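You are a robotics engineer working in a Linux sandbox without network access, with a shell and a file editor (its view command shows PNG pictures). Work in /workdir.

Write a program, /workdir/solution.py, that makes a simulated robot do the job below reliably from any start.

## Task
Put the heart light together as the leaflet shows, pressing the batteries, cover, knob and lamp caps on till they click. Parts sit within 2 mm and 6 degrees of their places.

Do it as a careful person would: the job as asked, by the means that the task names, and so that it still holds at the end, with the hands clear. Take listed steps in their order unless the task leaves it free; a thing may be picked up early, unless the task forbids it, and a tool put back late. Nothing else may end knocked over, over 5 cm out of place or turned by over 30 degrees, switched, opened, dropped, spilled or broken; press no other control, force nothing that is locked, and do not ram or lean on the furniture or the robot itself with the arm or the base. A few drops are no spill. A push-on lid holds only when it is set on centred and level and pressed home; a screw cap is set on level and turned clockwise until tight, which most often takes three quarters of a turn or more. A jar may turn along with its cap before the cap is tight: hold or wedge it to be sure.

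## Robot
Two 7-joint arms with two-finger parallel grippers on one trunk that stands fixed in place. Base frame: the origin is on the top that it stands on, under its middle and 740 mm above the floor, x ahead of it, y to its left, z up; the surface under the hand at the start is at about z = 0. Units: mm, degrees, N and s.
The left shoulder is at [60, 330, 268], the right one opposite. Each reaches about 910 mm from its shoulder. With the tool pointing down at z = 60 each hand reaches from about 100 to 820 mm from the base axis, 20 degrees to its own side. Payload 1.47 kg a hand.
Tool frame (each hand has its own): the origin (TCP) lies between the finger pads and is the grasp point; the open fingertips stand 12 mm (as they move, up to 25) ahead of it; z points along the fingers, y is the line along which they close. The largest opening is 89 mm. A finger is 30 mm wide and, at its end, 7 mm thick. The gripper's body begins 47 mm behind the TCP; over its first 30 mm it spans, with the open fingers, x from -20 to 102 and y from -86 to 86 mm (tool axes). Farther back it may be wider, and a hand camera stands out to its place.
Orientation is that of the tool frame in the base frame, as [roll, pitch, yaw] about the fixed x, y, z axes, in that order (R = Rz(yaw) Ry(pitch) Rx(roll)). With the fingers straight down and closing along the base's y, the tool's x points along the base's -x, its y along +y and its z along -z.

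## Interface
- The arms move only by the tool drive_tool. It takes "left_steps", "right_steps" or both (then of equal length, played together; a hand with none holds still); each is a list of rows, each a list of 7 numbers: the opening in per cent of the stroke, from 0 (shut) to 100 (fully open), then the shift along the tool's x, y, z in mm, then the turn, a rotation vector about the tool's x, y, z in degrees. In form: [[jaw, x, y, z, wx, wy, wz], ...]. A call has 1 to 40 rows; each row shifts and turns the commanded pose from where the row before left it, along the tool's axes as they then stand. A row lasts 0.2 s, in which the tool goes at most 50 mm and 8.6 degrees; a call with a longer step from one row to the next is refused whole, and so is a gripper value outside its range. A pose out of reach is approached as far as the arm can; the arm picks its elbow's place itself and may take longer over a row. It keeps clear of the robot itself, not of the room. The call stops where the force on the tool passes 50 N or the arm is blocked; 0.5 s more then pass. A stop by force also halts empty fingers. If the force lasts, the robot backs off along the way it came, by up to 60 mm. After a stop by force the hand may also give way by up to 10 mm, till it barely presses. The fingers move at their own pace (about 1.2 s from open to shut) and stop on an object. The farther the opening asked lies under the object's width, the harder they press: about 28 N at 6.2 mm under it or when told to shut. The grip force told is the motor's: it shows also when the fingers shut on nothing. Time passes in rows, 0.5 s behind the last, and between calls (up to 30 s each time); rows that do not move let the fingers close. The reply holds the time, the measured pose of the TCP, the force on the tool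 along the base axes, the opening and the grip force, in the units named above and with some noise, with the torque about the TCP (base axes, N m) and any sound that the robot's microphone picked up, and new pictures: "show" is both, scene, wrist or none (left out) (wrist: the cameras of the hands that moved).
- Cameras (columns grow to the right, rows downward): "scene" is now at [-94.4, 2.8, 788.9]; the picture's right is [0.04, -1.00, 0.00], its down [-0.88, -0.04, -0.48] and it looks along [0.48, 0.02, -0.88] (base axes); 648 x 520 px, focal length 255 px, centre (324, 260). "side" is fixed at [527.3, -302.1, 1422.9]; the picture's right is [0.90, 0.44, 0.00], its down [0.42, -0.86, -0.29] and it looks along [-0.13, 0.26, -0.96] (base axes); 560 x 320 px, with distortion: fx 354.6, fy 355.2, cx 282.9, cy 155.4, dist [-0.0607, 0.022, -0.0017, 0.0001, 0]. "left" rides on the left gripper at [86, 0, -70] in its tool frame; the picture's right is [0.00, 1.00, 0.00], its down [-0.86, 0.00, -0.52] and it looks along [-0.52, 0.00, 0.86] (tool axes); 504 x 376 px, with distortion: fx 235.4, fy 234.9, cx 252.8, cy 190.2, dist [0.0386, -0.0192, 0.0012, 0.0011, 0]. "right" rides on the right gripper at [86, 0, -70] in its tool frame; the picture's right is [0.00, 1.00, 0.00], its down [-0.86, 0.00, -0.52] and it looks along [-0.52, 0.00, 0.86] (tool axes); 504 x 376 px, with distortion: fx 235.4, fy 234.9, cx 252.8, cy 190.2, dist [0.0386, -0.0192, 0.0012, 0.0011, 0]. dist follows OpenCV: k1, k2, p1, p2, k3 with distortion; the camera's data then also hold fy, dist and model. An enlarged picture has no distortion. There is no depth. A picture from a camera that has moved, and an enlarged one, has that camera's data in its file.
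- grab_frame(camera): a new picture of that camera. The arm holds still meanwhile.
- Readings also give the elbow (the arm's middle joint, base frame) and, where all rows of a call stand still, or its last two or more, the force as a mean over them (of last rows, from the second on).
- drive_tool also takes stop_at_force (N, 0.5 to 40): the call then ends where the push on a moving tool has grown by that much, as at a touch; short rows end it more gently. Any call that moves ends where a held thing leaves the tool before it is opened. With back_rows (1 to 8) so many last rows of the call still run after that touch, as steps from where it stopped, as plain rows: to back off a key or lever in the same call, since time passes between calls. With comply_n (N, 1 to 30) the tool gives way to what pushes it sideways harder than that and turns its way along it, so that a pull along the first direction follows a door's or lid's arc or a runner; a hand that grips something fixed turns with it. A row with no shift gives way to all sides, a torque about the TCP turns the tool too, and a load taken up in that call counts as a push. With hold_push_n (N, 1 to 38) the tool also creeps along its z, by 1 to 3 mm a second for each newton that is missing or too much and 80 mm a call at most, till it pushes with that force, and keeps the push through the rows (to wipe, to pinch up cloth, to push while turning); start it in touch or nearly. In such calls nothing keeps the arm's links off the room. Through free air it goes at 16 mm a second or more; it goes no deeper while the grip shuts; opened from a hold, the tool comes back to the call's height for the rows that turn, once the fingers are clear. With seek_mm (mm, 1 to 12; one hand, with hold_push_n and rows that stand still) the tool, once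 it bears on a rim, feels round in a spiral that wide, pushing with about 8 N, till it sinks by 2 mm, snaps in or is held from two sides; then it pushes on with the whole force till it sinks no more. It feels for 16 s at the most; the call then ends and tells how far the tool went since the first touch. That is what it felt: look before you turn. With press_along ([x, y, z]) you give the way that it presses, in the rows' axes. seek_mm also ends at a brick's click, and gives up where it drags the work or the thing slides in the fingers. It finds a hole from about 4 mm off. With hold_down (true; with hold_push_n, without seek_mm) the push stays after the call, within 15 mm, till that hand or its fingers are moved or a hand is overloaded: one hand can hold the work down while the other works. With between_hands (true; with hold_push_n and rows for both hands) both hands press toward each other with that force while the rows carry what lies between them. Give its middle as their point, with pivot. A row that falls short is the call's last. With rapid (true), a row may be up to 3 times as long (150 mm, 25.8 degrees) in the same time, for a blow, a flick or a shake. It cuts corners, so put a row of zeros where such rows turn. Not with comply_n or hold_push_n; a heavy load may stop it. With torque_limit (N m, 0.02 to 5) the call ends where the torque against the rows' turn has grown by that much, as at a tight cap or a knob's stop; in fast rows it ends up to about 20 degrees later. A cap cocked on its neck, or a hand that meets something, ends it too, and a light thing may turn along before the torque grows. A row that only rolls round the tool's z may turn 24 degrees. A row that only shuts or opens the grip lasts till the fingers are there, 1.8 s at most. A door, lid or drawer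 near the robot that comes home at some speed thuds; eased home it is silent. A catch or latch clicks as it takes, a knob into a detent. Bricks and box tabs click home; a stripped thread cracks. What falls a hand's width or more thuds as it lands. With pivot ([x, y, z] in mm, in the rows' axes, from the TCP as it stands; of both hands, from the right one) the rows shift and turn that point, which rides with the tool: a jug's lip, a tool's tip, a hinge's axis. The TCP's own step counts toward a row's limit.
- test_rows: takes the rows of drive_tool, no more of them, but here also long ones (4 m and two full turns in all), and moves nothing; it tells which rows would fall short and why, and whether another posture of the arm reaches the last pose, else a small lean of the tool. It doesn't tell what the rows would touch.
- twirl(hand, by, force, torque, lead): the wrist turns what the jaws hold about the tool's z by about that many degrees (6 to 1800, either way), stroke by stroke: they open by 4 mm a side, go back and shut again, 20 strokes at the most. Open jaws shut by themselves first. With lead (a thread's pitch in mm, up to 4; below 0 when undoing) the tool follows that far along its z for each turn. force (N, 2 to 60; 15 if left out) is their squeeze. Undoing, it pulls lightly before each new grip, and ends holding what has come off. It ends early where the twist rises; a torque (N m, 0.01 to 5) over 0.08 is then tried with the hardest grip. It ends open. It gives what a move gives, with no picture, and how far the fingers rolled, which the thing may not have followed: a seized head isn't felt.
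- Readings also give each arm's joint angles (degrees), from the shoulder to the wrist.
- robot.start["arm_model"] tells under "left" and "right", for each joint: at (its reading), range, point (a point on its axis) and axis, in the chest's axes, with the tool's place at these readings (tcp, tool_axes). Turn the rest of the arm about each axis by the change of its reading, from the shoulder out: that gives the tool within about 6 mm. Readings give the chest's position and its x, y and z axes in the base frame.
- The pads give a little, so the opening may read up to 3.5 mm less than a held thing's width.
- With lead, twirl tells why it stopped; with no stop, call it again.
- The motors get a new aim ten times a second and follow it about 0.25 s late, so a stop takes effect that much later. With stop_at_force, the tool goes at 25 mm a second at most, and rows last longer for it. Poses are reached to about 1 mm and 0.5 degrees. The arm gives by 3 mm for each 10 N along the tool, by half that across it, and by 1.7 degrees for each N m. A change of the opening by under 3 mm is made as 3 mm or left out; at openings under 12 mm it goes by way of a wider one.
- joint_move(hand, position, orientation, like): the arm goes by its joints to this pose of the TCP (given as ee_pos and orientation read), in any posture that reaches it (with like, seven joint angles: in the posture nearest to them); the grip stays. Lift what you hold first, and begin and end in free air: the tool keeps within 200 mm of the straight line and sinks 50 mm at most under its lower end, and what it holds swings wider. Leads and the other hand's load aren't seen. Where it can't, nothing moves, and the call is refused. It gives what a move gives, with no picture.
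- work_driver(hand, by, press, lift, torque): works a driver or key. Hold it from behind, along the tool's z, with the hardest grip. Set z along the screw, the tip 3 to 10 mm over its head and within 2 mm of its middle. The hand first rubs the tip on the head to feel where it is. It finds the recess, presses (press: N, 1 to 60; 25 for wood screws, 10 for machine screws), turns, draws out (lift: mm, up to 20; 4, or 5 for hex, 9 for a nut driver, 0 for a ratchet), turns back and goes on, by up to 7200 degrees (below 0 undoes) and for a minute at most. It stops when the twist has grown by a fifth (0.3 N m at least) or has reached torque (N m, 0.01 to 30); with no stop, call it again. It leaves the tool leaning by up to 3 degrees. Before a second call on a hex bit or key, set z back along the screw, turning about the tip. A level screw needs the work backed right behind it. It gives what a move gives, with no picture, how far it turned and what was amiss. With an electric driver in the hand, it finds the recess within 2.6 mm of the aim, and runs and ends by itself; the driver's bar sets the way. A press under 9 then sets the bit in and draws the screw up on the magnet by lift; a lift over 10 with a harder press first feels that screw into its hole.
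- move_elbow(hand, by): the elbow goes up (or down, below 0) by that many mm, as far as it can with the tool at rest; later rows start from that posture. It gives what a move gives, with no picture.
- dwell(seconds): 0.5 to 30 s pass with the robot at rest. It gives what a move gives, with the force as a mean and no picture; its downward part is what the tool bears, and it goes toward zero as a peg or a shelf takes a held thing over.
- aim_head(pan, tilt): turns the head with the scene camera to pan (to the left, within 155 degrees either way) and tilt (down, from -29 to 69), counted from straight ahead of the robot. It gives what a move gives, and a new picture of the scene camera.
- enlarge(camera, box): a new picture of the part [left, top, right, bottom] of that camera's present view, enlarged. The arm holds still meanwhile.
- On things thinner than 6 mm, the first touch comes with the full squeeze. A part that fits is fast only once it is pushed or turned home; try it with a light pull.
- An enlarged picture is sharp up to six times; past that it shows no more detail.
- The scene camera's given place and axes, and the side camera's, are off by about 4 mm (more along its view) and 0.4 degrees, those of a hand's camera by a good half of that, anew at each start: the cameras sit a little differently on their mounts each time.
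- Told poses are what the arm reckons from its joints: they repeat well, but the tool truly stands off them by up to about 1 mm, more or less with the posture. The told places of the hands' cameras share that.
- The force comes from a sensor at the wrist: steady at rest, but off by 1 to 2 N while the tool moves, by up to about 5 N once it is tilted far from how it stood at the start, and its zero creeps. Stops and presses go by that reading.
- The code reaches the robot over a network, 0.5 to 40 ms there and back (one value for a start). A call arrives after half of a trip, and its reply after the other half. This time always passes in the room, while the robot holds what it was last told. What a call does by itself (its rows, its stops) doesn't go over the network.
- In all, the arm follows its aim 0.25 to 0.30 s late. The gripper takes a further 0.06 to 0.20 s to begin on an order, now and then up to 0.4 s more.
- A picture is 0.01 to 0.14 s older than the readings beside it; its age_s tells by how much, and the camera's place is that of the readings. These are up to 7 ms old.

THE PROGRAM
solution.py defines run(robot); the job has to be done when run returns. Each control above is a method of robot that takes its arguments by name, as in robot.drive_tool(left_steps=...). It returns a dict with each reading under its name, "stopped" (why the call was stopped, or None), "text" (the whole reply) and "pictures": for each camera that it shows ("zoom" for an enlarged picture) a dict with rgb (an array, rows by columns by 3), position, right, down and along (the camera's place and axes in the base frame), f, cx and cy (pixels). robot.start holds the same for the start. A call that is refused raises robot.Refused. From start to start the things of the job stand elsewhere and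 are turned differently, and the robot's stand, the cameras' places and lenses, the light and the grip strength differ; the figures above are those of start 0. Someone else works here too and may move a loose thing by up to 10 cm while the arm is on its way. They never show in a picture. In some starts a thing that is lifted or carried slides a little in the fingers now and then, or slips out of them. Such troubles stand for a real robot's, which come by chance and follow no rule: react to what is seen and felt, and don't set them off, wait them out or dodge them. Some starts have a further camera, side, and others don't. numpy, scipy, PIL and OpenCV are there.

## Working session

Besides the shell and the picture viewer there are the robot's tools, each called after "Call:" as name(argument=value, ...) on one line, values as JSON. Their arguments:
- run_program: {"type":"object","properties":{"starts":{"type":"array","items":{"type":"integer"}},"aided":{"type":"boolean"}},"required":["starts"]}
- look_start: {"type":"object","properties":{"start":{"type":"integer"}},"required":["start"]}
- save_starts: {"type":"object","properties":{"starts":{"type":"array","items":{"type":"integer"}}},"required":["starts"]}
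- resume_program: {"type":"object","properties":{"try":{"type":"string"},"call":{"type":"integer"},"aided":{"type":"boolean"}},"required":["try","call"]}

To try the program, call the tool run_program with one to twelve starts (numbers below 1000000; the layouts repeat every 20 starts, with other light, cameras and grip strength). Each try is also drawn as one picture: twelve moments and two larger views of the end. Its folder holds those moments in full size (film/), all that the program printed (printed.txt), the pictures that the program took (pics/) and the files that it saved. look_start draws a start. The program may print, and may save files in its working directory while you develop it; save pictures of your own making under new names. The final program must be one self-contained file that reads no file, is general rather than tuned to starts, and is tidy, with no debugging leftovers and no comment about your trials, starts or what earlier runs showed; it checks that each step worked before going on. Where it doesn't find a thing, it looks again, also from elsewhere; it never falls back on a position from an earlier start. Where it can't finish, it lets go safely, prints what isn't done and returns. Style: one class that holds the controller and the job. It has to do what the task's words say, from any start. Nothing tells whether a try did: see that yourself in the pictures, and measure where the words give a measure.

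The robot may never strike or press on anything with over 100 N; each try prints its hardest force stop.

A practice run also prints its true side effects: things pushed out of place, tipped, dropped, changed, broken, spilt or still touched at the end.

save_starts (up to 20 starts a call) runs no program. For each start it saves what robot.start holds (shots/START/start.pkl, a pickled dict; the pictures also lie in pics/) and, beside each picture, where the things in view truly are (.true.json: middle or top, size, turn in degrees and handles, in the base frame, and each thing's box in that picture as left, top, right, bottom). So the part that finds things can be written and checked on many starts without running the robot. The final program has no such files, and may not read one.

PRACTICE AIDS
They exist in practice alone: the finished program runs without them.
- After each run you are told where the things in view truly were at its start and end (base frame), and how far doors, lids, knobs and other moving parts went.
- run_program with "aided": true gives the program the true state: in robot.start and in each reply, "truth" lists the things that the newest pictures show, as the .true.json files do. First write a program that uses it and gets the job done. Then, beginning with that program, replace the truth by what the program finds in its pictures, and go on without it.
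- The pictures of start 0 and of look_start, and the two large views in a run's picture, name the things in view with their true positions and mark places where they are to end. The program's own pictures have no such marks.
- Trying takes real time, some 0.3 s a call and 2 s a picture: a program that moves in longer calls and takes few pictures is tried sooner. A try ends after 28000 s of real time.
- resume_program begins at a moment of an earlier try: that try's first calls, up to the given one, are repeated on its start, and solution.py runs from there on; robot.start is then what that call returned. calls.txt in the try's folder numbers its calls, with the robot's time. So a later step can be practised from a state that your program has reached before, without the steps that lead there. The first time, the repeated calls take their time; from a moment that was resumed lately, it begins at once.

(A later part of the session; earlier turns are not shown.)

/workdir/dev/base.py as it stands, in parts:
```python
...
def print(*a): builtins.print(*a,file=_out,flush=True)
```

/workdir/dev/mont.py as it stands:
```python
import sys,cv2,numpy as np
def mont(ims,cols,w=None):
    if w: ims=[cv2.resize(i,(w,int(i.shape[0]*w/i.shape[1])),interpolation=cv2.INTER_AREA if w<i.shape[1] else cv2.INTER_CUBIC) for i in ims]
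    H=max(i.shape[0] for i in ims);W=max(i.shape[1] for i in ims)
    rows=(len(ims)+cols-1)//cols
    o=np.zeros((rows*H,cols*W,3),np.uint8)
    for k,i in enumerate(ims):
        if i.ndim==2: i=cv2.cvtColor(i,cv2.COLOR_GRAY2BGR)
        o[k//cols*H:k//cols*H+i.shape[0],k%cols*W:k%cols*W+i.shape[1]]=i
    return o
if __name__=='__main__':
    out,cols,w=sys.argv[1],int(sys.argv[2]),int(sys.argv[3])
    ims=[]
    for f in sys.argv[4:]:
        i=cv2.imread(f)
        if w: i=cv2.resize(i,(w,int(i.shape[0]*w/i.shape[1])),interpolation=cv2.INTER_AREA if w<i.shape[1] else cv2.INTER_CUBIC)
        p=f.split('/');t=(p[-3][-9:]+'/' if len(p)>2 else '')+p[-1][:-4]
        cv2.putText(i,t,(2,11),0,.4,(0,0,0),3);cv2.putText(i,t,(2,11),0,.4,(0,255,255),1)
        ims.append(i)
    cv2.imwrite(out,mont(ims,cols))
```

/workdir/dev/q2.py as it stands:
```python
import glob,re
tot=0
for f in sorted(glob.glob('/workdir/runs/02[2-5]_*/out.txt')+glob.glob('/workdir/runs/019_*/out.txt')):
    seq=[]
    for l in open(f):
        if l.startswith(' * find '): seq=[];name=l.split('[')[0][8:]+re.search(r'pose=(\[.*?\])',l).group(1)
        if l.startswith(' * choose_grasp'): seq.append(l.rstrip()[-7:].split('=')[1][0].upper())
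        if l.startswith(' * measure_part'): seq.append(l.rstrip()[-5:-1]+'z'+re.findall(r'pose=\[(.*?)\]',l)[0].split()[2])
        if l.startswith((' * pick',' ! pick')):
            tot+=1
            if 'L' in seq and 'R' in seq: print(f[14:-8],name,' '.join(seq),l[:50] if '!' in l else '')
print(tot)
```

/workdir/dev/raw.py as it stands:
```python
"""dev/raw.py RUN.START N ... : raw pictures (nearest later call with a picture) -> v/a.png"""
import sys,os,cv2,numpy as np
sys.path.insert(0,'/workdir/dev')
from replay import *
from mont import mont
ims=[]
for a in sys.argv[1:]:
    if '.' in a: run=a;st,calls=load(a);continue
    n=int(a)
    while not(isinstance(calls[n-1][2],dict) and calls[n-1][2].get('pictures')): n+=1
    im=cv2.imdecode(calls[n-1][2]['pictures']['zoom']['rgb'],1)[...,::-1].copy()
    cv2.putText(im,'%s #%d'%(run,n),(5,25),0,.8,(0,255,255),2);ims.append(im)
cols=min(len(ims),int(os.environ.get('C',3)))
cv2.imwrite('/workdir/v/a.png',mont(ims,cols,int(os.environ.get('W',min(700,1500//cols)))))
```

Call:
run_program(starts=[95,74,82,1006,1002,78,85,1011,1013,1015,1004,1008], aided=true)

```text
start 95: the program ran to its end; ended at 837 s after 581 calls; force stops 0; side effects: none; picture: runs/026_start95/film.png
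truly, at the start (base frame, mm): lamp board middle [397.0, -70.0, 21.0], turned -91.0 degrees; red card heart middle [433.0, 194.0, 17.0], turned -90.0 degrees; silver card heart middle [419.0, -339.0, 17.0], turned -87.0 degrees; orange battery middle [355.0, 350.0, 12.0], turned -90.0 degrees; orange battery middle [273.0, 364.0, 11.0], turned 9.0 degrees; pink battery cover middle [280.0, -500.0, 21.0], turned -50.0 degrees; black knob middle [364.0, -524.0, 14.0], turned -97.0 degrees; red lamp cap middle [105.0, 234.0, 10.0], turned -136.0 degrees; red lamp cap middle [494.0, -508.0, 16.0], turned 9.0 degrees; white lamp cap middle [262.0, -376.0, 16.0], turned 19.0 degrees; white lamp cap middle [305.0, -367.0, 16.0], turned 116.0 degrees; white lamp cap middle [279.0, 290.0, 16.0], turned -90.0 degrees; white lamp cap middle [187.0, 121.0, 10.0], turned 97.0 degrees; yellow lamp cap middle [456.0, 350.0, 16.0], turned -3.0 degrees; yellow lamp cap middle [280.0, -423.0, 16.0], turned 76.0 degrees; yellow lamp cap middle [156.0, 177.0, 10.0], turned -120.0 degrees
truly, at the end (base frame, mm): lamp board middle [397.0, -69.0, 21.0], turned -91.0 degrees; red card heart middle [396.0, -68.0, 25.0], turned -91.0 degrees; silver card heart middle [397.0, -69.0, 30.0], turned -91.0 degrees; orange battery middle [416.0, -69.0, 31.0], turned -91.0 degrees; orange battery middle [390.0, -69.0, 31.0], turned -91.0 degrees; pink battery cover middle [403.0, -69.0, 37.0], turned 90.0 degrees; black knob middle [318.0, -155.0, 33.0], turned -36.0 degrees; red lamp cap middle [319.0, -68.0, 43.0], turned -155.0 degrees; red lamp cap middle [447.0, -70.0, 43.0], turned 30.0 degrees; white lamp cap middle [450.0, 9.0, 43.0], turned 78.0 degrees; white lamp cap middle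 [359.0, -104.0, 43.0], turned 136.0 degrees; white lamp cap middle [448.0, -149.0, 43.0], turned -131.0 degrees; white lamp cap middle [360.0, -32.0, 43.0], turned 135.0 degrees; yellow lamp cap middle [400.0, 3.0, 43.0], turned -42.0 degrees; yellow lamp cap middle [398.0, -141.0, 43.0], turned 139.0 degrees; yellow lamp cap middle [473.0, -110.0, 43.0], turned 180.0 degrees
white cap: it is not where it was seen; looking again.
The heart light is put together.

start 74: the program ran to its end; ended at 886 s after 622 calls; force stops 0; side effects: none; picture: runs/026_start74/film.png
truly, at the start (base frame, mm): lamp board middle [302.0, -122.0, 21.0], turned -5.0 degrees; red card heart middle [378.0, 134.0, 17.0], turned -89.0 degrees; silver card heart middle [364.0, -380.0, 17.0], turned -92.0 degrees; orange battery middle [412.0, 288.0, 11.0], turned 148.0 degrees; orange battery middle [167.0, 285.0, 5.0], turned -90.0 degrees; pink battery cover middle [169.0, -539.0, 20.0], turned -32.0 degrees; black knob middle [416.0, -526.0, 14.0], turned -115.0 degrees; red lamp cap middle [132.0, 164.0, 10.0], turned -93.0 degrees; red lamp cap middle [427.0, -571.0, 16.0], turned -175.0 degrees; white lamp cap middle [213.0, -305.0, 16.0], turned -92.0 degrees; white lamp cap middle [230.0, -512.0, 16.0], turned -68.0 degrees; white lamp cap middle [232.0, 245.0, 16.0], turned 100.0 degrees; white lamp cap middle [96.0, 76.0, 10.0], turned -74.0 degrees; yellow lamp cap middle [210.0, -415.0, 16.0], turned -92.0 degrees; yellow lamp cap middle [239.0, 59.0, 16.0], turned -22.0 degrees; light leaflet middle [604.0, -139.0, 133.0], turned -90.0 degrees
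truly, at the end (base frame, mm): lamp board middle [302.0, -122.0, 21.0], turned -5.0 degrees; red card heart middle [301.0, -124.0, 25.0], turned -5.0 degrees; silver card heart middle [301.0, -124.0, 30.0], turned -5.0 degrees; orange battery middle [303.0, -104.0, 31.0], turned -5.0 degrees; pink battery cover middle [302.0, -117.0, 37.0], turned -6.0 degrees; black knob middle [382.0, -208.0, 33.0], turned -55.0 degrees; red lamp cap middle [294.0, -200.0, 43.0], turned -153.0 degrees; red lamp cap middle [306.0, -73.0, 43.0], turned -75.0 degrees; white lamp cap middle [228.0, -63.0, 43.0], turned -92.0 degrees; white lamp cap middle [262.0, -157.0, 43.0], turned 12.0 degrees; white lamp cap middle [385.0, -78.0, 43.0], turned 54.0 degrees; white lamp cap middle [334.0, -164.0, 43.0], turned -98.0 degrees; yellow lamp cap middle [269.0, -43.0, 43.0], turned -137.0 degrees; yellow lamp cap middle [230.0, -114.0, 43.0], turned -12.0 degrees; yellow lamp cap middle [374.0, -127.0, 43.0], turned -4.0 degrees; yellow lamp cap middle [349.0, -51.0, 43.0], turned 109.0 degrees
white cap: it is not where it was seen; looking again.
white cap: it is not where it was seen; looking again.
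The heart light is put together.

start 82: the program ran to its end; ended at 1055 s after 762 calls; force stops 0; side effects: none; picture: runs/026_start82/film.png
truly, at the start (base frame, mm): lamp board middle [253.0, -76.0, 21.0], turned -86.0 degrees; red card heart middle [325.0, 186.0, 17.0], turned -89.0 degrees; silver card heart middle [318.0, -325.0, 17.0], turned -90.0 degrees; orange battery middle [244.0, 339.0, 12.0], turned -89.0 degrees; orange battery middle [387.0, 372.0, 11.0], turned -178.0 degrees; pink battery cover middle [247.0, -531.0, 19.0], turned 118.0 degrees; black knob middle [319.0, -528.0, 8.0], turned -116.0 degrees; red lamp cap middle [83.0, 219.0, 10.0], turned 51.0 degrees; red lamp cap middle [169.0, -514.0, 16.0], turned -2.0 degrees; white lamp cap middle [193.0, -262.0, 16.0], turned 150.0 degrees; white lamp cap middle [132.0, -424.0, 16.0], turned -124.0 degrees; white lamp cap middle [160.0, 298.0, 16.0], turned -99.0 degrees; white lamp cap middle [57.0, 148.0, 10.0], turned -165.0 degrees; yellow lamp cap middle [200.0, 352.0, 16.0], turned -62.0 degrees; yellow lamp cap middle [305.0, -463.0, 16.0], turned -104.0 degrees; yellow lamp cap middle [41.0, 205.0, 10.0], turned -130.0 degrees
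truly, at the end (base frame, mm): lamp board middle [253.0, -76.0, 21.0], turned -86.0 degrees; red card heart middle [252.0, -75.0, 25.0], turned -86.0 degrees; silver card heart middle [252.0, -76.0, 30.0], turned -86.0 degrees; orange battery middle [246.0, -76.0, 31.0], turned -86.0 degrees; orange battery middle [272.0, -74.0, 31.0], turned -87.0 degrees; pink battery cover middle [259.0, -75.0, 37.0], turned -86.0 degrees; black knob middle [181.0, -169.0, 33.0], turned 46.0 degrees; red lamp cap middle [175.0, -81.0, 43.0], turned -60.0 degrees; red lamp cap middle [303.0, -72.0, 43.0], turned 39.0 degrees; white lamp cap middle [310.0, -151.0, 43.0], turned 86.0 degrees; white lamp cap middle [218.0, -114.0, 43.0], turned 8.0 degrees; white lamp cap middle [300.0, 7.0, 43.0], turned -152.0 degrees; white lamp cap middle [213.0, -42.0, 43.0], turned -125.0 degrees; yellow lamp cap middle [326.0, -31.0, 43.0], turned -23.0 degrees; yellow lamp cap middle [332.0, -110.0, 43.0], turned -24.0 degrees; yellow lamp cap middle [250.0, -4.0, 43.0], turned 90.0 degrees
The heart light is put together.

start 1006: the program ran to its end; ended at 1325 s after 989 calls; force stops 0; side effects: none; picture: runs/026_start1006/film.png
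truly, at the start (base frame, mm): lamp board middle [345.0, -27.0, 21.0], turned -174.0 degrees; red card heart middle [369.0, 235.0, 17.0], turned -90.0 degrees; silver card heart middle [368.0, -275.0, 17.0], turned -90.0 degrees; orange battery middle [343.0, 415.0, 11.0], turned 156.0 degrees; orange battery middle [238.0, 465.0, 5.0], turned -48.0 degrees; pink battery cover middle [295.0, -427.0, 21.0], turned -90.0 degrees; black knob middle [394.0, -451.0, 14.0], turned -60.0 degrees; red lamp cap middle [229.0, 180.0, 16.0], turned 174.0 degrees; red lamp cap middle [231.0, -451.0, 16.0], turned -76.0 degrees; white lamp cap middle [237.0, -216.0, 16.0], turned -49.0 degrees; white lamp cap middle [215.0, -370.0, 16.0], turned -90.0 degrees; white lamp cap middle [214.0, 347.0, 16.0], turned -111.0 degrees; white lamp cap middle [185.0, 270.0, 16.0], turned 40.0 degrees; yellow lamp cap middle [258.0, 407.0, 16.0], turned -62.0 degrees; yellow lamp cap middle [215.0, -315.0, 16.0], turned -90.0 degrees; yellow lamp cap middle [37.0, 201.0, 10.0], turned -48.0 degrees
truly, at the end (base frame, mm): lamp board middle [345.0, -27.0, 21.0], turned -174.0 degrees; red card heart middle [346.0, -26.0, 25.0], turned -174.0 degrees; silver card heart middle [344.0, -26.0, 30.0], turned -174.0 degrees; orange battery middle [347.0, -46.0, 31.0], turned -174.0 degrees; orange battery middle [344.0, -20.0, 31.0], turned -173.0 degrees; pink battery cover middle [346.0, -33.0, 37.0], turned 6.0 degrees; black knob middle [249.0, 41.0, 33.0], turned 20.0 degrees; red lamp cap middle [337.0, 50.0, 43.0], turned 154.0 degrees; red lamp cap middle [351.0, -77.0, 43.0], turned 23.0 degrees; white lamp cap middle [305.0, 7.0, 43.0], turned 9.0 degrees; white lamp cap middle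 [429.0, -70.0, 43.0], turned -109.0 degrees; white lamp cap middle [377.0, 15.0, 43.0], turned -150.0 degrees; white lamp cap middle [272.0, -87.0, 43.0], turned 20.0 degrees; yellow lamp cap middle [417.0, -21.0, 43.0], turned -121.0 degrees; yellow lamp cap middle [274.0, -37.0, 43.0], turned -93.0 degrees; yellow lamp cap middle [314.0, -107.0, 43.0], turned 84.0 degrees
knob: it is not where it was seen; looking again.
knob: it is not where it was seen; looking again.
knob: it is not where it was seen; looking again.
knob: it is not where it was seen; looking again.
knob: it is not where it was seen; looking again.
knob: it is not where it was seen; looking again.
knob: it is not where it was seen; looking again.
yellow cap: it is not where it was seen; looking again.
The heart light is put together.

start 1002: the program ran to its end; ended at 1213 s after 903 calls; force stops 0; side effects: none; picture: runs/026_start1002/film.png
truly, at the start (base frame, mm): lamp board middle [253.0, -76.0, 21.0], turned -86.0 degrees; red card heart middle [325.0, 186.0, 17.0], turned -89.0 degrees; silver card heart middle [318.0, -325.0, 17.0], turned -90.0 degrees; orange battery middle [244.0, 339.0, 12.0], turned -89.0 degrees; orange battery middle [387.0, 372.0, 11.0], turned -178.0 degrees; pink battery cover middle [247.0, -531.0, 19.0], turned 118.0 degrees; black knob middle [319.0, -528.0, 8.0], turned -116.0 degrees; red lamp cap middle [83.0, 219.0, 10.0], turned 51.0 degrees; red lamp cap middle [169.0, -514.0, 16.0], turned -2.0 degrees; white lamp cap middle [193.0, -262.0, 16.0], turned 150.0 degrees; white lamp cap middle [160.0, 298.0, 16.0], turned -99.0 degrees; white lamp cap middle [57.0, 148.0, 10.0], turned -165.0 degrees; yellow lamp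 cap middle [200.0, 352.0, 16.0], turned -62.0 degrees; yellow lamp cap middle [305.0, -463.0, 16.0], turned -104.0 degrees; yellow lamp cap middle [41.0, 205.0, 10.0], turned -130.0 degrees; yellow lamp cap middle [165.0, -310.0, 16.0], turned -90.0 degrees
truly, at the end (base frame, mm): lamp board middle [253.0, -76.0, 21.0], turned -86.0 degrees; red card heart middle [252.0, -76.0, 25.0], turned -86.0 degrees; silver card heart middle [253.0, -76.0, 30.0], turned -86.0 degrees; orange battery middle [246.0, -77.0, 31.0], turned -86.0 degrees; orange battery middle [272.0, -75.0, 31.0], turned -86.0 degrees; pink battery cover middle [259.0, -76.0, 37.0], turned -86.0 degrees; black knob middle [182.0, -170.0, 33.0], turned 45.0 degrees; red lamp cap middle [175.0, -82.0, 43.0], turned 5.0 degrees; red lamp cap middle [303.0, -73.0, 43.0], turned 38.0 degrees; white lamp cap middle [311.0, -152.0, 43.0], turned 149.0 degrees; white lamp cap middle [300.0, 6.0, 43.0], turned 85.0 degrees; white lamp cap middle [218.0, -115.0, 43.0], turned 147.0 degrees; white lamp cap middle [213.0, -43.0, 43.0], turned 146.0 degrees; yellow lamp cap middle [250.0, -5.0, 43.0], turned -166.0 degrees; yellow lamp cap middle [332.0, -111.0, 43.0], turned -24.0 degrees; yellow lamp cap middle [326.0, -31.0, 43.0], turned 137.0 degrees
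white cap: it is not where it was seen; looking again.
white cap: it is not where it was seen; looking again.
white cap: it is not where it was seen; looking again.
white cap: it is not where it was seen; looking again.
white cap: it is not where it was seen; looking again.
The heart light is put together.

start 78: the program ran to its end; ended at 974 s after 728 calls; force stops 0; side effects: none; picture: runs/026_start78/film.png
truly, at the start (base frame, mm): lamp board middle [381.0, 27.0, 21.0], turned -90.0 degrees; red card heart middle [419.0, 285.0, 17.0], turned -90.0 degrees; silver card heart middle [418.0, -225.0, 17.0], turned -90.0 degrees; orange battery middle [335.0, 490.0, 9.0], turned 98.0 degrees; orange battery middle [315.0, 421.0, 11.0], turned 174.0 degrees; pink battery cover middle [331.0, -401.0, 21.0], turned -124.0 degrees; black knob middle [511.0, -366.0, 14.0], turned 109.0 degrees; red lamp cap middle [73.0, 208.0, 10.0], turned 40.0 degrees; red lamp cap middle [403.0, -427.0, 13.0], turned -160.0 degrees; white lamp cap middle [456.0, -354.0, 16.0], turned 84.0 degrees; white lamp cap middle [260.0, -288.0, 16.0], turned 7.0 degrees; white lamp cap middle [265.0, 380.0, 16.0], turned -90.0 degrees; white lamp cap middle [216.0, 292.0, 10.0], turned -66.0 degrees; yellow lamp cap middle [223.0, 427.0, 14.0], turned 97.0 degrees; yellow lamp cap middle [302.0, -216.0, 16.0], turned -101.0 degrees; yellow lamp cap middle [173.0, 239.0, 10.0], turned -49.0 degrees
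truly, at the end (base frame, mm): lamp board middle [381.0, 28.0, 21.0], turned -90.0 degrees; red card heart middle [380.0, 28.0, 25.0], turned -90.0 degrees; silver card heart middle [380.0, 27.0, 30.0], turned -90.0 degrees; orange battery middle [374.0, 28.0, 31.0], turned -90.0 degrees; orange battery middle [400.0, 28.0, 31.0], turned -90.0 degrees; pink battery cover middle [387.0, 28.0, 37.0], turned -91.0 degrees; black knob middle [303.0, -60.0, 33.0], turned 147.0 degrees; red lamp cap middle [303.0, 28.0, 43.0], turned 7.0 degrees; red lamp cap middle [431.0, 27.0, 43.0], turned 122.0 degrees; white lamp cap middle [433.0, -52.0, 43.0], turned 124.0 degrees; white lamp cap middle [343.0, -8.0, 43.0], turned 7.0 degrees; white lamp cap middle [433.0, 106.0, 43.0], turned -131.0 degrees; white lamp cap middle [343.0, 64.0, 43.0], turned -146.0 degrees; yellow lamp cap middle [457.0, 67.0, 43.0], turned 59.0 degrees; yellow lamp cap middle [383.0, -44.0, 43.0], turned -1.0 degrees; yellow lamp cap middle [383.0, 100.0, 43.0], turned -9.0 degrees
white cap: the fingers met something on their way down; looking again.
The heart light is put together.

start 85: the program ran to its end; ended at 762 s after 527 calls; force stops 0; side effects: none; picture: runs/026_start85/film.png
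truly, at the start (base frame, mm): lamp board middle [408.0, -118.0, 21.0], turned -96.0 degrees; red card heart middle [427.0, 140.0, 17.0], turned -88.0 degrees; silver card heart middle [418.0, -375.0, 17.0], turned -90.0 degrees; orange battery middle [478.0, 276.0, 11.0], turned 54.0 degrees; orange battery middle [479.0, 340.0, 10.0], turned 66.0 degrees; pink battery cover middle [350.0, -564.0, 21.0], turned 72.0 degrees; black knob middle [513.0, -541.0, 14.0], turned -146.0 degrees; red lamp cap middle [257.0, 152.0, 16.0], turned 89.0 degrees; red lamp cap middle [424.0, -520.0, 16.0], turned -106.0 degrees; white lamp cap middle [272.0, -323.0, 16.0], turned -79.0 degrees; white lamp cap middle [241.0, -473.0, 16.0], turned 93.0 degrees; white lamp cap middle [219.0, 223.0, 10.0], turned -137.0 degrees; white lamp cap middle [185.0, 105.0, 10.0], turned -89.0 degrees; yellow lamp cap middle [235.0, 283.0, 16.0], turned 142.0 degrees; yellow lamp cap middle [292.0, -439.0, 16.0], turned -176.0 degrees; yellow lamp cap middle [169.0, 45.0, 10.0], turned 161.0 degrees
truly, at the end (base frame, mm): lamp board middle [408.0, -118.0, 21.0], turned -96.0 degrees; red card heart middle [407.0, -117.0, 25.0], turned -96.0 degrees; silver card heart middle [407.0, -118.0, 30.0], turned -96.0 degrees; orange battery middle [427.0, -120.0, 31.0], turned -96.0 degrees; orange battery middle [401.0, -117.0, 31.0], turned -96.0 degrees; pink battery cover middle [414.0, -118.0, 37.0], turned 84.0 degrees; black knob middle [321.0, -197.0, 33.0], turned -106.0 degrees; red lamp cap middle [330.0, -110.0, 43.0], turned 49.0 degrees; red lamp cap middle [457.0, -123.0, 43.0], turned -106.0 degrees; white lamp cap middle [468.0, -45.0, 43.0], turned -79.0 degrees; white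 lamp cap middle [451.0, -202.0, 43.0], turned 152.0 degrees; white lamp cap middle [374.0, -78.0, 43.0], turned -137.0 degrees; white lamp cap middle [366.0, -150.0, 43.0], turned -164.0 degrees; yellow lamp cap middle [487.0, -86.0, 43.0], turned 102.0 degrees; yellow lamp cap middle [479.0, -165.0, 43.0], turned -116.0 degrees; yellow lamp cap middle [417.0, -46.0, 43.0], turned 121.0 degrees
The heart light is put together.

start 1011: the program ran to its end; ended at 943 s after 648 calls; force stops 0; side effects: none; picture: runs/026_start1011/film.png
truly, at the start (base frame, mm): lamp board middle [384.0, -73.0, 21.0], turned -84.0 degrees; red card heart middle [419.0, 185.0, 17.0], turned -90.0 degrees; silver card heart middle [418.0, -325.0, 17.0], turned -90.0 degrees; orange battery middle [285.0, 422.0, 5.0], turned 178.0 degrees; orange battery middle [364.0, 335.0, 11.0], turned 54.0 degrees; pink battery cover middle [499.0, -475.0, 21.0], turned 3.0 degrees; black knob middle [408.0, -481.0, 14.0], turned 172.0 degrees; red lamp cap middle [134.0, 150.0, 10.0], turned -105.0 degrees; red lamp cap middle [309.0, -567.0, 10.0], turned -2.0 degrees; white lamp cap middle [271.0, -241.0, 16.0], turned 46.0 degrees; white lamp cap middle [265.0, -420.0, 16.0], turned -90.0 degrees; white lamp cap middle [231.0, 276.0, 16.0], turned 24.0 degrees; white lamp cap middle [236.0, 139.0, 16.0], turned 144.0 degrees; yellow lamp cap middle [265.0, 335.0, 16.0], turned -90.0 degrees; yellow lamp cap middle [265.0, -365.0, 16.0], turned -90.0 degrees; yellow lamp cap middle [131.0, 208.0, 10.0], turned 95.0 degrees
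truly, at the end (base frame, mm): lamp board middle [384.0, -74.0, 21.0], turned -84.0 degrees; red card heart middle [382.0, -73.0, 25.0], turned -84.0 degrees; silver card heart middle [383.0, -74.0, 30.0], turned -85.0 degrees; orange battery middle [377.0, -74.0, 31.0], turned -84.0 degrees; orange battery middle [403.0, -72.0, 31.0], turned -85.0 degrees; pink battery cover middle [390.0, -73.0, 37.0], turned 95.0 degrees; black knob middle [314.0, -169.0, 33.0], turned -126.0 degrees; red lamp cap middle [306.0, -81.0, 43.0], turned -145.0 degrees; red lamp cap middle [433.0, -69.0, 43.0], turned -43.0 degrees; white lamp cap middle [349.0, -113.0, 43.0], turned 66.0 degrees; white lamp cap middle [428.0, 10.0, 43.0], turned -28.0 degrees; white lamp cap middle [342.0, -41.0, 43.0], turned -77.0 degrees; white lamp cap middle [443.0, -147.0, 43.0], turned 99.0 degrees; yellow lamp cap middle [455.0, -27.0, 43.0], turned -131.0 degrees; yellow lamp cap middle [463.0, -106.0, 43.0], turned -54.0 degrees; yellow lamp cap middle [379.0, -2.0, 43.0], turned 114.0 degrees
white cap: it is not where it was seen; looking again.
The heart light is put together.

start 1013: the program ran to its end; ended at 948 s after 704 calls; force stops 0; side effects: none; picture: runs/026_start1013/film.png
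truly, at the start (base frame, mm): lamp board middle [330.0, -18.0, 21.0], turned -87.0 degrees; red card heart middle [369.0, 235.0, 17.0], turned -90.0 degrees; silver card heart middle [368.0, -275.0, 17.0], turned -90.0 degrees; orange battery middle [307.0, 393.0, 11.0], turned 83.0 degrees; orange battery middle [194.0, 385.0, 11.0], turned -144.0 degrees; pink battery cover middle [294.0, -448.0, 21.0], turned -115.0 degrees; black knob middle [472.0, -443.0, 14.0], turned 24.0 degrees; red lamp cap middle [219.0, 192.0, 16.0], turned -64.0 degrees; white lamp cap middle [226.0, -196.0, 16.0], turned 66.0 degrees; white lamp cap middle [394.0, -406.0, 16.0], turned -92.0 degrees; white lamp cap middle [215.0, 330.0, 16.0], turned -90.0 degrees; white lamp cap middle [75.0, 208.0, 10.0], turned 65.0 degrees; yellow lamp cap middle [267.0, 432.0, 14.0], turned 131.0 degrees; yellow lamp cap middle [226.0, -301.0, 16.0], turned 17.0 degrees; yellow lamp cap middle [166.0, 216.0, 10.0], turned -159.0 degrees; yellow lamp cap middle [216.0, -377.0, 16.0], turned 1.0 degrees
truly, at the end (base frame, mm): lamp board middle [330.0, -18.0, 21.0], turned -87.0 degrees; red card heart middle [329.0, -17.0, 25.0], turned -87.0 degrees; silver card heart middle [329.0, -18.0, 30.0], turned -87.0 degrees; orange battery middle [349.0, -16.0, 31.0], turned -87.0 degrees; orange battery middle [323.0, -18.0, 31.0], turned -87.0 degrees; pink battery cover middle [336.0, -17.0, 37.0], turned -87.0 degrees; black knob middle [257.0, -110.0, 33.0], turned 84.0 degrees; red lamp cap middle [252.0, -22.0, 43.0], turned -85.0 degrees; red lamp cap middle [380.0, -15.0, 43.0], turned 65.0 degrees; white lamp cap middle [294.0, -56.0, 43.0], turned 45.0 degrees; white lamp cap middle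 [377.0, 64.0, 43.0], turned -32.0 degrees; white lamp cap middle [290.0, 16.0, 43.0], turned -50.0 degrees; white lamp cap middle [386.0, -93.0, 43.0], turned 64.0 degrees; yellow lamp cap middle [404.0, 27.0, 43.0], turned 148.0 degrees; yellow lamp cap middle [408.0, -53.0, 43.0], turned 42.0 degrees; yellow lamp cap middle [328.0, 54.0, 43.0], turned -79.0 degrees
knob: it is not where it was seen; looking again.
white cap: it is not where it was seen; looking again.
white cap: it is not where it was seen; looking again.
white cap: it is not where it was seen; looking again.
The heart light is put together.

start 1015: the program ran to its end; ended at 844 s after 559 calls; force stops 0; side effects: none; picture: runs/026_start1015/film.png
truly, at the start (base frame, mm): lamp board middle [397.0, -70.0, 21.0], turned -91.0 degrees; red card heart middle [433.0, 194.0, 17.0], turned -90.0 degrees; silver card heart middle [419.0, -339.0, 17.0], turned -87.0 degrees; orange battery middle [355.0, 350.0, 12.0], turned -90.0 degrees; orange battery middle [273.0, 364.0, 11.0], turned 9.0 degrees; pink battery cover middle [280.0, -500.0, 21.0], turned -50.0 degrees; black knob middle [364.0, -524.0, 14.0], turned -97.0 degrees; red lamp cap middle [105.0, 234.0, 10.0], turned -136.0 degrees; red lamp cap middle [494.0, -508.0, 16.0], turned 9.0 degrees; white lamp cap middle [262.0, -376.0, 16.0], turned 19.0 degrees; white lamp cap middle [305.0, -367.0, 16.0], turned 116.0 degrees; white lamp cap middle [279.0, 290.0, 16.0], turned -90.0 degrees; white lamp cap middle [187.0, 121.0, 10.0], turned 97.0 degrees; yellow lamp cap middle [456.0, 350.0, 16.0], turned -3.0 degrees; yellow lamp cap middle [280.0, -423.0, 16.0], turned 76.0 degrees; yellow lamp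 cap middle [156.0, 177.0, 10.0], turned -120.0 degrees
truly, at the end (base frame, mm): lamp board middle [397.0, -70.0, 21.0], turned -91.0 degrees; red card heart middle [397.0, -69.0, 25.0], turned -91.0 degrees; silver card heart middle [396.0, -70.0, 30.0], turned -91.0 degrees; orange battery middle [416.0, -70.0, 31.0], turned -91.0 degrees; orange battery middle [390.0, -70.0, 31.0], turned -91.0 degrees; pink battery cover middle [403.0, -70.0, 37.0], turned 90.0 degrees; black knob middle [318.0, -156.0, 33.0], turned -34.0 degrees; red lamp cap middle [447.0, -70.0, 43.0], turned -74.0 degrees; red lamp cap middle [319.0, -68.0, 43.0], turned 89.0 degrees; white lamp cap middle [450.0, 9.0, 43.0], turned 39.0 degrees; white lamp cap middle [360.0, -33.0, 43.0], turned 96.0 degrees; white lamp cap middle [448.0, -149.0, 43.0], turned -130.0 degrees; white lamp cap middle [359.0, -105.0, 43.0], turned 37.0 degrees; yellow lamp cap middle [474.0, -31.0, 43.0], turned -43.0 degrees; yellow lamp cap middle [473.0, -111.0, 43.0], turned 136.0 degrees; yellow lamp cap middle [400.0, 2.0, 43.0], turned -160.0 degrees
The heart light is put together.

start 1004: the program ran to its end; ended at 764 s after 517 calls; force stops 0; side effects: none; picture: runs/026_start1004/film.png
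truly, at the start (base frame, mm): lamp board middle [382.0, -123.0, 21.0], turned -92.0 degrees; red card heart middle [419.0, 135.0, 17.0], turned -90.0 degrees; silver card heart middle [418.0, -375.0, 17.0], turned -90.0 degrees; orange battery middle [276.0, 292.0, 11.0], turned -164.0 degrees; orange battery middle [453.0, 303.0, 11.0], turned 119.0 degrees; pink battery cover middle [409.0, -554.0, 21.0], turned -3.0 degrees; black knob middle [494.0, -579.0, 8.0], turned -46.0 degrees; red lamp cap middle [186.0, 176.0, 10.0], turned -87.0 degrees; red lamp cap middle [327.0, -578.0, 10.0], turned -163.0 degrees; white lamp cap middle [265.0, -305.0, 16.0], turned -90.0 degrees; white lamp cap middle [265.0, -470.0, 16.0], turned -90.0 degrees; white lamp cap middle [279.0, 242.0, 16.0], turned -73.0 degrees; white lamp cap middle [273.0, 183.0, 16.0], turned -10.0 degrees; yellow lamp cap middle [380.0, 336.0, 10.0], turned -12.0 degrees; yellow lamp cap middle [278.0, -432.0, 16.0], turned 88.0 degrees; yellow lamp cap middle [79.0, 81.0, 10.0], turned 103.0 degrees
truly, at the end (base frame, mm): lamp board middle [382.0, -123.0, 21.0], turned -92.0 degrees; red card heart middle [381.0, -123.0, 25.0], turned -92.0 degrees; silver card heart middle [382.0, -124.0, 30.0], turned -92.0 degrees; orange battery middle [375.0, -123.0, 31.0], turned -92.0 degrees; orange battery middle [401.0, -124.0, 31.0], turned -92.0 degrees; pink battery cover middle [388.0, -123.0, 37.0], turned 88.0 degrees; black knob middle [301.0, -209.0, 33.0], turned 17.0 degrees; red lamp cap middle [304.0, -121.0, 43.0], turned -127.0 degrees; red lamp cap middle [432.0, -125.0, 43.0], turned -144.0 degrees; white lamp cap middle [437.0, -46.0, 43.0], turned -69.0 degrees; white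 lamp cap middle [343.0, -158.0, 43.0], turned 10.0 degrees; white lamp cap middle [345.0, -86.0, 43.0], turned -13.0 degrees; white lamp cap middle [432.0, -204.0, 43.0], turned -55.0 degrees; yellow lamp cap middle [459.0, -86.0, 43.0], turned 8.0 degrees; yellow lamp cap middle [457.0, -166.0, 43.0], turned 149.0 degrees; yellow lamp cap middle [386.0, -51.0, 43.0], turned 62.0 degrees
red cap: it is not where it was seen; looking again.
The heart light is put together.

start 1008: the program ran to its end; ended at 921 s after 629 calls; force stops 0; side effects: none; picture: runs/026_start1008/film.png
truly, at the start (base frame, mm): lamp board middle [382.0, -61.0, 21.0], turned -90.0 degrees; red card heart middle [419.0, 185.0, 17.0], turned -90.0 degrees; silver card heart middle [419.0, -325.0, 17.0], turned -90.0 degrees; orange battery middle [301.0, 370.0, 11.0], turned 159.0 degrees; orange battery middle [465.0, 330.0, 11.0], turned -138.0 degrees; pink battery cover middle [345.0, -477.0, 21.0], turned -90.0 degrees; black knob middle [459.0, -494.0, 14.0], turned 14.0 degrees; red lamp cap middle [183.0, 190.0, 10.0], turned 68.0 degrees; red lamp cap middle [265.0, -475.0, 16.0], turned -90.0 degrees; white lamp cap middle [265.0, -255.0, 16.0], turned -90.0 degrees; white lamp cap middle [538.0, -294.0, 14.0], turned 77.0 degrees; white lamp cap middle [291.0, 284.0, 16.0], turned -18.0 degrees; white lamp cap middle [217.0, 136.0, 13.0], turned -135.0 degrees; yellow lamp cap middle [231.0, 369.0, 16.0], turned -137.0 degrees; yellow lamp cap middle [265.0, -365.0, 16.0], turned -90.0 degrees; yellow lamp cap middle [92.0, 226.0, 10.0], turned -61.0 degrees
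truly, at the end (base frame, mm): lamp board middle [382.0, -61.0, 21.0], turned -90.0 degrees; red card heart middle [381.0, -60.0, 25.0], turned -90.0 degrees; silver card heart middle [381.0, -61.0, 30.0], turned -90.0 degrees; orange battery middle [375.0, -61.0, 31.0], turned -89.0 degrees; orange battery middle [401.0, -60.0, 31.0], turned -90.0 degrees; pink battery cover middle [388.0, -60.0, 37.0], turned -90.0 degrees; black knob middle [304.0, -149.0, 33.0], turned 73.0 degrees; red lamp cap middle [304.0, -61.0, 43.0], turned 28.0 degrees; red lamp cap middle [432.0, -60.0, 43.0], turned -71.0 degrees; white lamp cap middle [433.0, 19.0, 43.0], turned -48.0 degrees; white lamp cap middle [434.0, -139.0, 43.0], turned 134.0 degrees; white lamp cap middle [344.0, -97.0, 43.0], turned -117.0 degrees; white lamp cap middle [344.0, -25.0, 43.0], turned -177.0 degrees; yellow lamp cap middle [383.0, 11.0, 43.0], turned 163.0 degrees; yellow lamp cap middle [458.0, -100.0, 43.0], turned -30.0 degrees; yellow lamp cap middle [458.0, -20.0, 43.0], turned -60.0 degrees
The heart light is put together.
```

```bash
cd /workdir && cp main.py dev/main_026.py; grep -n "find knob\|measure_part <name=knob\| ! measure\| ! find\|pick <name=knob" runs/026_start1006/out.txt | sed 's/\[<pose.*>\] ->/->/' | cut -c1-200; echo; grep -n "find white\|measure_part <name=white\| ! measure\| ! find" runs/026_start1002/out.txt | sed 's/\[<pose.*>\] ->/->/' | cut -c1-170 | grep -B2 " ! "; sed -i 's/02\[2-5\]_\*/026_*/; s/+glob.glob(.*019.*out.txt.)):/):/' dev/q2.py; python3 dev/q2.py
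```

```text
252: * find knob [88, -77.80, 32.70] -> <name=knob pose=[ 438.13 -224.74   14.  ] h180.0 t0.0>
257: ! measure_part it is not where it was seen
271: * find knob [88, -77.80, 32.70] -> <name=knob pose=[ 437.92 -223.11   14.  ] h180.0 t0.0>
277: ! measure_part it is not where it was seen
316: * find knob [88, -77.80, 32.70] -> <name=knob pose=[297.22 390.57  14.  ] h180.0 t0.0>
321: ! measure_part it is not where it was seen
327: * find knob [88, -77.80, 32.70] -> <name=knob pose=[443.8  183.31  14.  ] h180.0 t0.0>
332: ! measure_part it is not where it was seen
338: * find knob [88, -77.80, 32.70] -> <name=knob pose=[296.1  384.32  14.  ] h180.0 t0.0>
343: ! measure_part it is not where it was seen
358: * find knob [88, -77.80, 32.70] -> <name=knob pose=[355.48 390.05  14.  ] h180.0 t0.0>
363: ! measure_part it is not where it was seen
379: * find knob [88, -77.80, 32.70] -> <name=knob pose=[355.45 390.03  14.  ] h180.0 t0.0>
384: ! measure_part it is not where it was seen
441: * find knob [88, -77.80, 32.70] -> <name=knob pose=[ 395.38 -446.82   14.  ] h90.0 t0.0>
447: * measure_part <name=knob pose=[ 394.19 -450.29   14.15] h63.4 t0.0> -> <pose=[ 394.19 -450.29   14.15] h0.0 t0.0 score=0.96>
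450: * measure_part <name=knob pose=[ 393.76 -450.91   14.  ] h63.4 t0.0> -> <pose=[ 393.76 -450.91   12.94] h0.0 t0.0 score=0.94>
457: * pick <name=knob pose=[ 393.76 -450.91   14.  ] h63.4 t0.0> [88, -77.80, 32.70] -> True
807: ! measure_part it is not where it was seen

621: * measure_part <name=white cap pose=[329.95 139.15  16.  ] h63.4 t0.0> -> <pose=[329.95 139.15  15.03] h0.0 t0.0 score=0.94>
651: * find white cap [-78.54, 51.55, 42.70] -> <name=white cap pose=[266.4  168.92  16.  ] h180.0 t0.0>
656: ! measure_part it is not where it was seen
667: * find white cap [-78.54, 51.55, 42.70] -> <name=white cap pose=[307.2  339.67  16.  ] h180.0 t0.0>
673: ! measure_part it is not where it was seen
683: * find white cap [-78.54, 51.55, 42.70] -> <name=white cap pose=[249.38 339.18  16.  ] h180.0 t0.0>
690: ! measure_part it is not where it was seen
696: * find white cap [-78.54, 51.55, 42.70] -> <name=white cap pose=[394.34 136.91  16.  ] h180.0 t0.0>
702: ! measure_part it is not where it was seen
708: * find white cap [-78.54, 51.55, 42.70] -> <name=white cap pose=[265.57 189.95  16.  ] h90.0 t0.0>
713: ! measure_part it is not where it was seen
026_start1002 battery [237.22 331.7   11.2 ] L 0.98z12.09 L 0.93z11.3 R 0.93z9.67 R 0.95z11.7 R 0.92z11.65 R 
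026_start1002 yellow cap [201.07 350.3   16.  ] R 0.99z16. L 0.97z16. L 0.91z16. L 
026_start1002 yellow cap [ 44.2  204.02  10.  ] R 0.98z10. R 0.97z10. L 1.00z10. L 0.96z10. L 
026_start1004 battery [276.03 293.37  11.2 ] L 0.92z13.02 R 0.99z11.63 R 0.91z11.49 R 
026_start1006 yellow cap [ 137.98 -379.67   10.  ] R 0.93z10.57 R 0.74z12.48 L 0.98z10.51 R 0.98z10.27 R 0.97z10.27 R 
026_start1008 battery [290.4  373.03   5.2 ] L 0.99z11.29 R 0.94z10.9 R 0.97z11.32 R 
026_start1008 white cap [ 265.85 -255.37   16.  ] R 0.88z16. L 0.99z16. L 0.98z16. L 
026_start1008 yellow cap [ 266.53 -364.78   16.  ] R 0.90z16.26 L 0.90z13.03 L 0.89z16. L 0.91z16. L 
026_start1011 battery [286.18 422.06   5.2 ] L 0.94z7.67 R 1.00z6.34 R 0.94z5.36 L 0.93z7.05 L 0.95z5.41 L 
026_start1011 red cap [190.19 -20.62  10.45] R 0.97z10. L 0.97z10. L 0.85z10. L 
026_start1013 battery [194.25 385.06  11.2 ] L 1.00z12.01 R 0.94z9.99 L 0.91z8.52 L 0.98z11.34 L 
026_start1013 white cap [ 70.13 215.86  10.  ] L 0.98z10. R 0.98z10. R 0.86z10. R 
026_start1013 yellow cap [264.88 431.7   10.  ] R 0.97z13.95 L 0.92z14.28 L 0.96z13.73 L 0.95z13.77 L 
026_start1015 battery [270.15 363.75  11.2 ] L 0.95z13.53 R 1.00z12. R 0.94z12.11 R 0.86z11.96 R 
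026_start78 white cap [222.21 299.45  16.  ] L 0.90z11.69 R 0.96z10.27 R 0.91z10. R 0.81z10. R 0.83z10. R  ! pick the fingers met something on their way dow
026_start78 white cap [221.44 291.25  16.  ] L 0.90z10. R 0.98z10. R 0.88z10. R 
026_start82 battery [244.   340.27  11.2 ] L 0.94z13.07 R 0.99z11.58 R 0.91z11.62 R 
026_start82 white cap [ 194.79 -261.46   16.  ] R 0.98z16. L 0.94z16. L 0.85z16. L 
026_start95 battery [270.28 362.51  11.2 ] L 0.96z13.62 R 1.00z11.52 R 0.96z11.43 R 1.00z11.68 R 
247
```

```bash
cd /workdir && sed -n 240,441p runs/026_start1006/out.txt | grep -A1 "take_stock" | grep -v "^--" | paste - - | sed 's/ \* take_stock <pose=//; s/> .* -> None//' | python3 -c "
import sys,re
for l in sys.stdin: print(l.split('loose')[0].strip(), re.findall(r'knob\(.*?\)|white\(39.*?\)',l))"
```

```text
[ 522.34 -241.25  179.8 ] h-100.1 t148.9 n=201 []
[ 521.77 -241.41  260.1 ] h-100.0 t148.9 n=206 []
[ 456.54 -331.56  279.95] h-89.6 t148.8 n=210 []
[ 318.67 -642.86  280.39] h-139.9 t148.7 n=214 ['knob(437,-223)']
[ 448.05 -136.52  176.54] h-4.8 t148.4 n=219 []
[ 447.5  -136.94  259.24] h-4.9 t148.4 n=224 []
[ 456.33 -332.92  278.74] h-89.8 t148.8 n=227 []
[ 318.91 -642.74  278.8 ] h-140.1 t148.7 n=231 ['knob(436,-224)']
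[ 618.25 -431.06  278.7 ] h-99.9 t148.5 n=234 []
[317.09 -26.81 279.2 ] h-39.8 t148.5 n=237 []
[ 410.6  -117.08  219.46] h-143.1 t148.8 n=240 []
[401.23  69.95 219.44] h-28.4 t148.6 n=243 []
[234.12 -18.66 218.86] h86.6 t148.6 n=246 []
[455.36 326.6  279.06] h-89.9 t148.7 n=252 []
[323.37 638.53 317.68] h-40.0 t148.7 n=255 []
[619.74 426.   279.48] h-79.8 t148.5 n=258 ['knob(297,390)', 'knob(355,390)', 'knob(443,183)']
[343.7  317.54 180.36] h-144.9 t148.7 n=262 ['knob(443,183)']
[343.5  317.71 259.57] h-144.9 t148.7 n=267 ['knob(443,183)']
[529.99 194.26 179.63] h-80.0 t148.6 n=271 []
[529.79 194.46 259.83] h-80.0 t148.6 n=276 ['knob(296,384)']
[342.65 311.34 179.57] h-144.5 t148.5 n=280 []
[342.85 311.51 259.87] h-144.5 t148.5 n=285 []
[456.88 326.23 279.59] h-90.2 t148.5 n=288 []
[323.75 639.22 319.03] h-40.0 t148.6 n=291 []
[619.43 424.74 278.72] h-79.9 t148.4 n=294 ['knob(296,390)', 'knob(355,390)', 'knob(444,183)']
[402.5  317.27 179.57] h-144.7 t148.5 n=298 ['knob(296,390)', 'knob(444,183)']
[402.32 317.26 259.27] h-144.6 t148.5 n=303 ['knob(444,183)']
[456.27 326.99 279.84] h-90.1 t148.6 n=307 []
[323.98 639.6  318.03] h-40.2 t148.6 n=310 []
[618.74 424.09 279.03] h-80.1 t148.8 n=313 ['knob(297,390)', 'knob(355,390)', 'knob(444,183)']
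[402.7  316.9  179.44] h-144.8 t148.6 n=317 ['knob(297,390)', 'knob(444,183)']
[402.66 317.61 259.48] h-144.7 t148.7 n=322 ['knob(444,183)']
[456.38 326.19 278.87] h-90.2 t148.5 n=325 []
[323.56 639.36 319.02] h-39.8 t148.8 n=328 []
[619.22 423.51 278.98] h-80.2 t148.5 n=331 ['knob(297,390)', 'knob(355,389)', 'knob(443,183)']
[313.75  22.99 279.1 ] h-139.5 t148.6 n=334 []
[421.33  54.92 218.68] h-41.2 t148.3 n=337 []
[ 387.41 -130.51  218.85] h-156.3 t148.4 n=340 []
[234.04 -20.16 219.32] h88.6 t148.6 n=343 []
[ 457.55 -331.98  278.29] h-90.0 t148.7 n=349 []
[ 320.57 -643.56  279.75] h-139.9 t148.8 n=353 ['knob(436,-223)']
[ 617.73 -431.25  280.05] h-99.8 t148.8 n=356 []
[317.37 -27.52 279.51] h-40.0 t148.7 n=359 []
[ 410.94 -117.31  219.26] h-142.9 t148.8 n=362 []
[400.38  70.3  219.26] h-28.3 t148.6 n=365 []
[233.89 -18.69 218.86] h86.9 t148.6 n=368 []
[-98.1   4.1 785.6] h-86.2 t154.3 n=372 []
[-98.1   4.1 785.6] h-86.2 t154.3 n=373 ['knob(395,-446)']
```

```bash
cd /workdir && python3 dev/raw.py 26.1006 8 210 214 234 258 373; grep -n "knob(39" runs/026_start1006/out.txt | cut -c1-20 | head -20; sed -n 205,241p runs/026_start1006/out.txt | grep "take_stock\|loose\|find" | cut -c1-330
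```

```text
9:     loose yellow(
33:     loose white(
61:     loose batter
99:     loose yellow
137:     loose red(2
440:     loose red(2
446:     loose red(2
 * take_stock <pose=[ 456.34 -333.36  279.  ] h-90.2 t148.7 n=166> cover -> None
     loose white(233,-214) cover(291,-429) yellow(139,-380) yellow(216,-312) white(216,-368) red(227,180) white(186,269) white(214,345) yellow(259,409) yellow(37,204)
 * find cover [0, 5.70, 32] -> <name=cover pose=[ 291.76 -429.35   16.  ] h90.0 t0.0>
 * take_stock <pose=[ 339.25 -501.88  195.2 ] h-144.8 t148.7 n=171> cover -> None
     loose yellow(218,-320) white(439,-334) knob(438,-224) cover(297,-425) white(233,-214) yellow(139,-380) white(216,-368) red(227,180) white(186,269) white(214,345) yellow(259,409) yellow(37,204)
```

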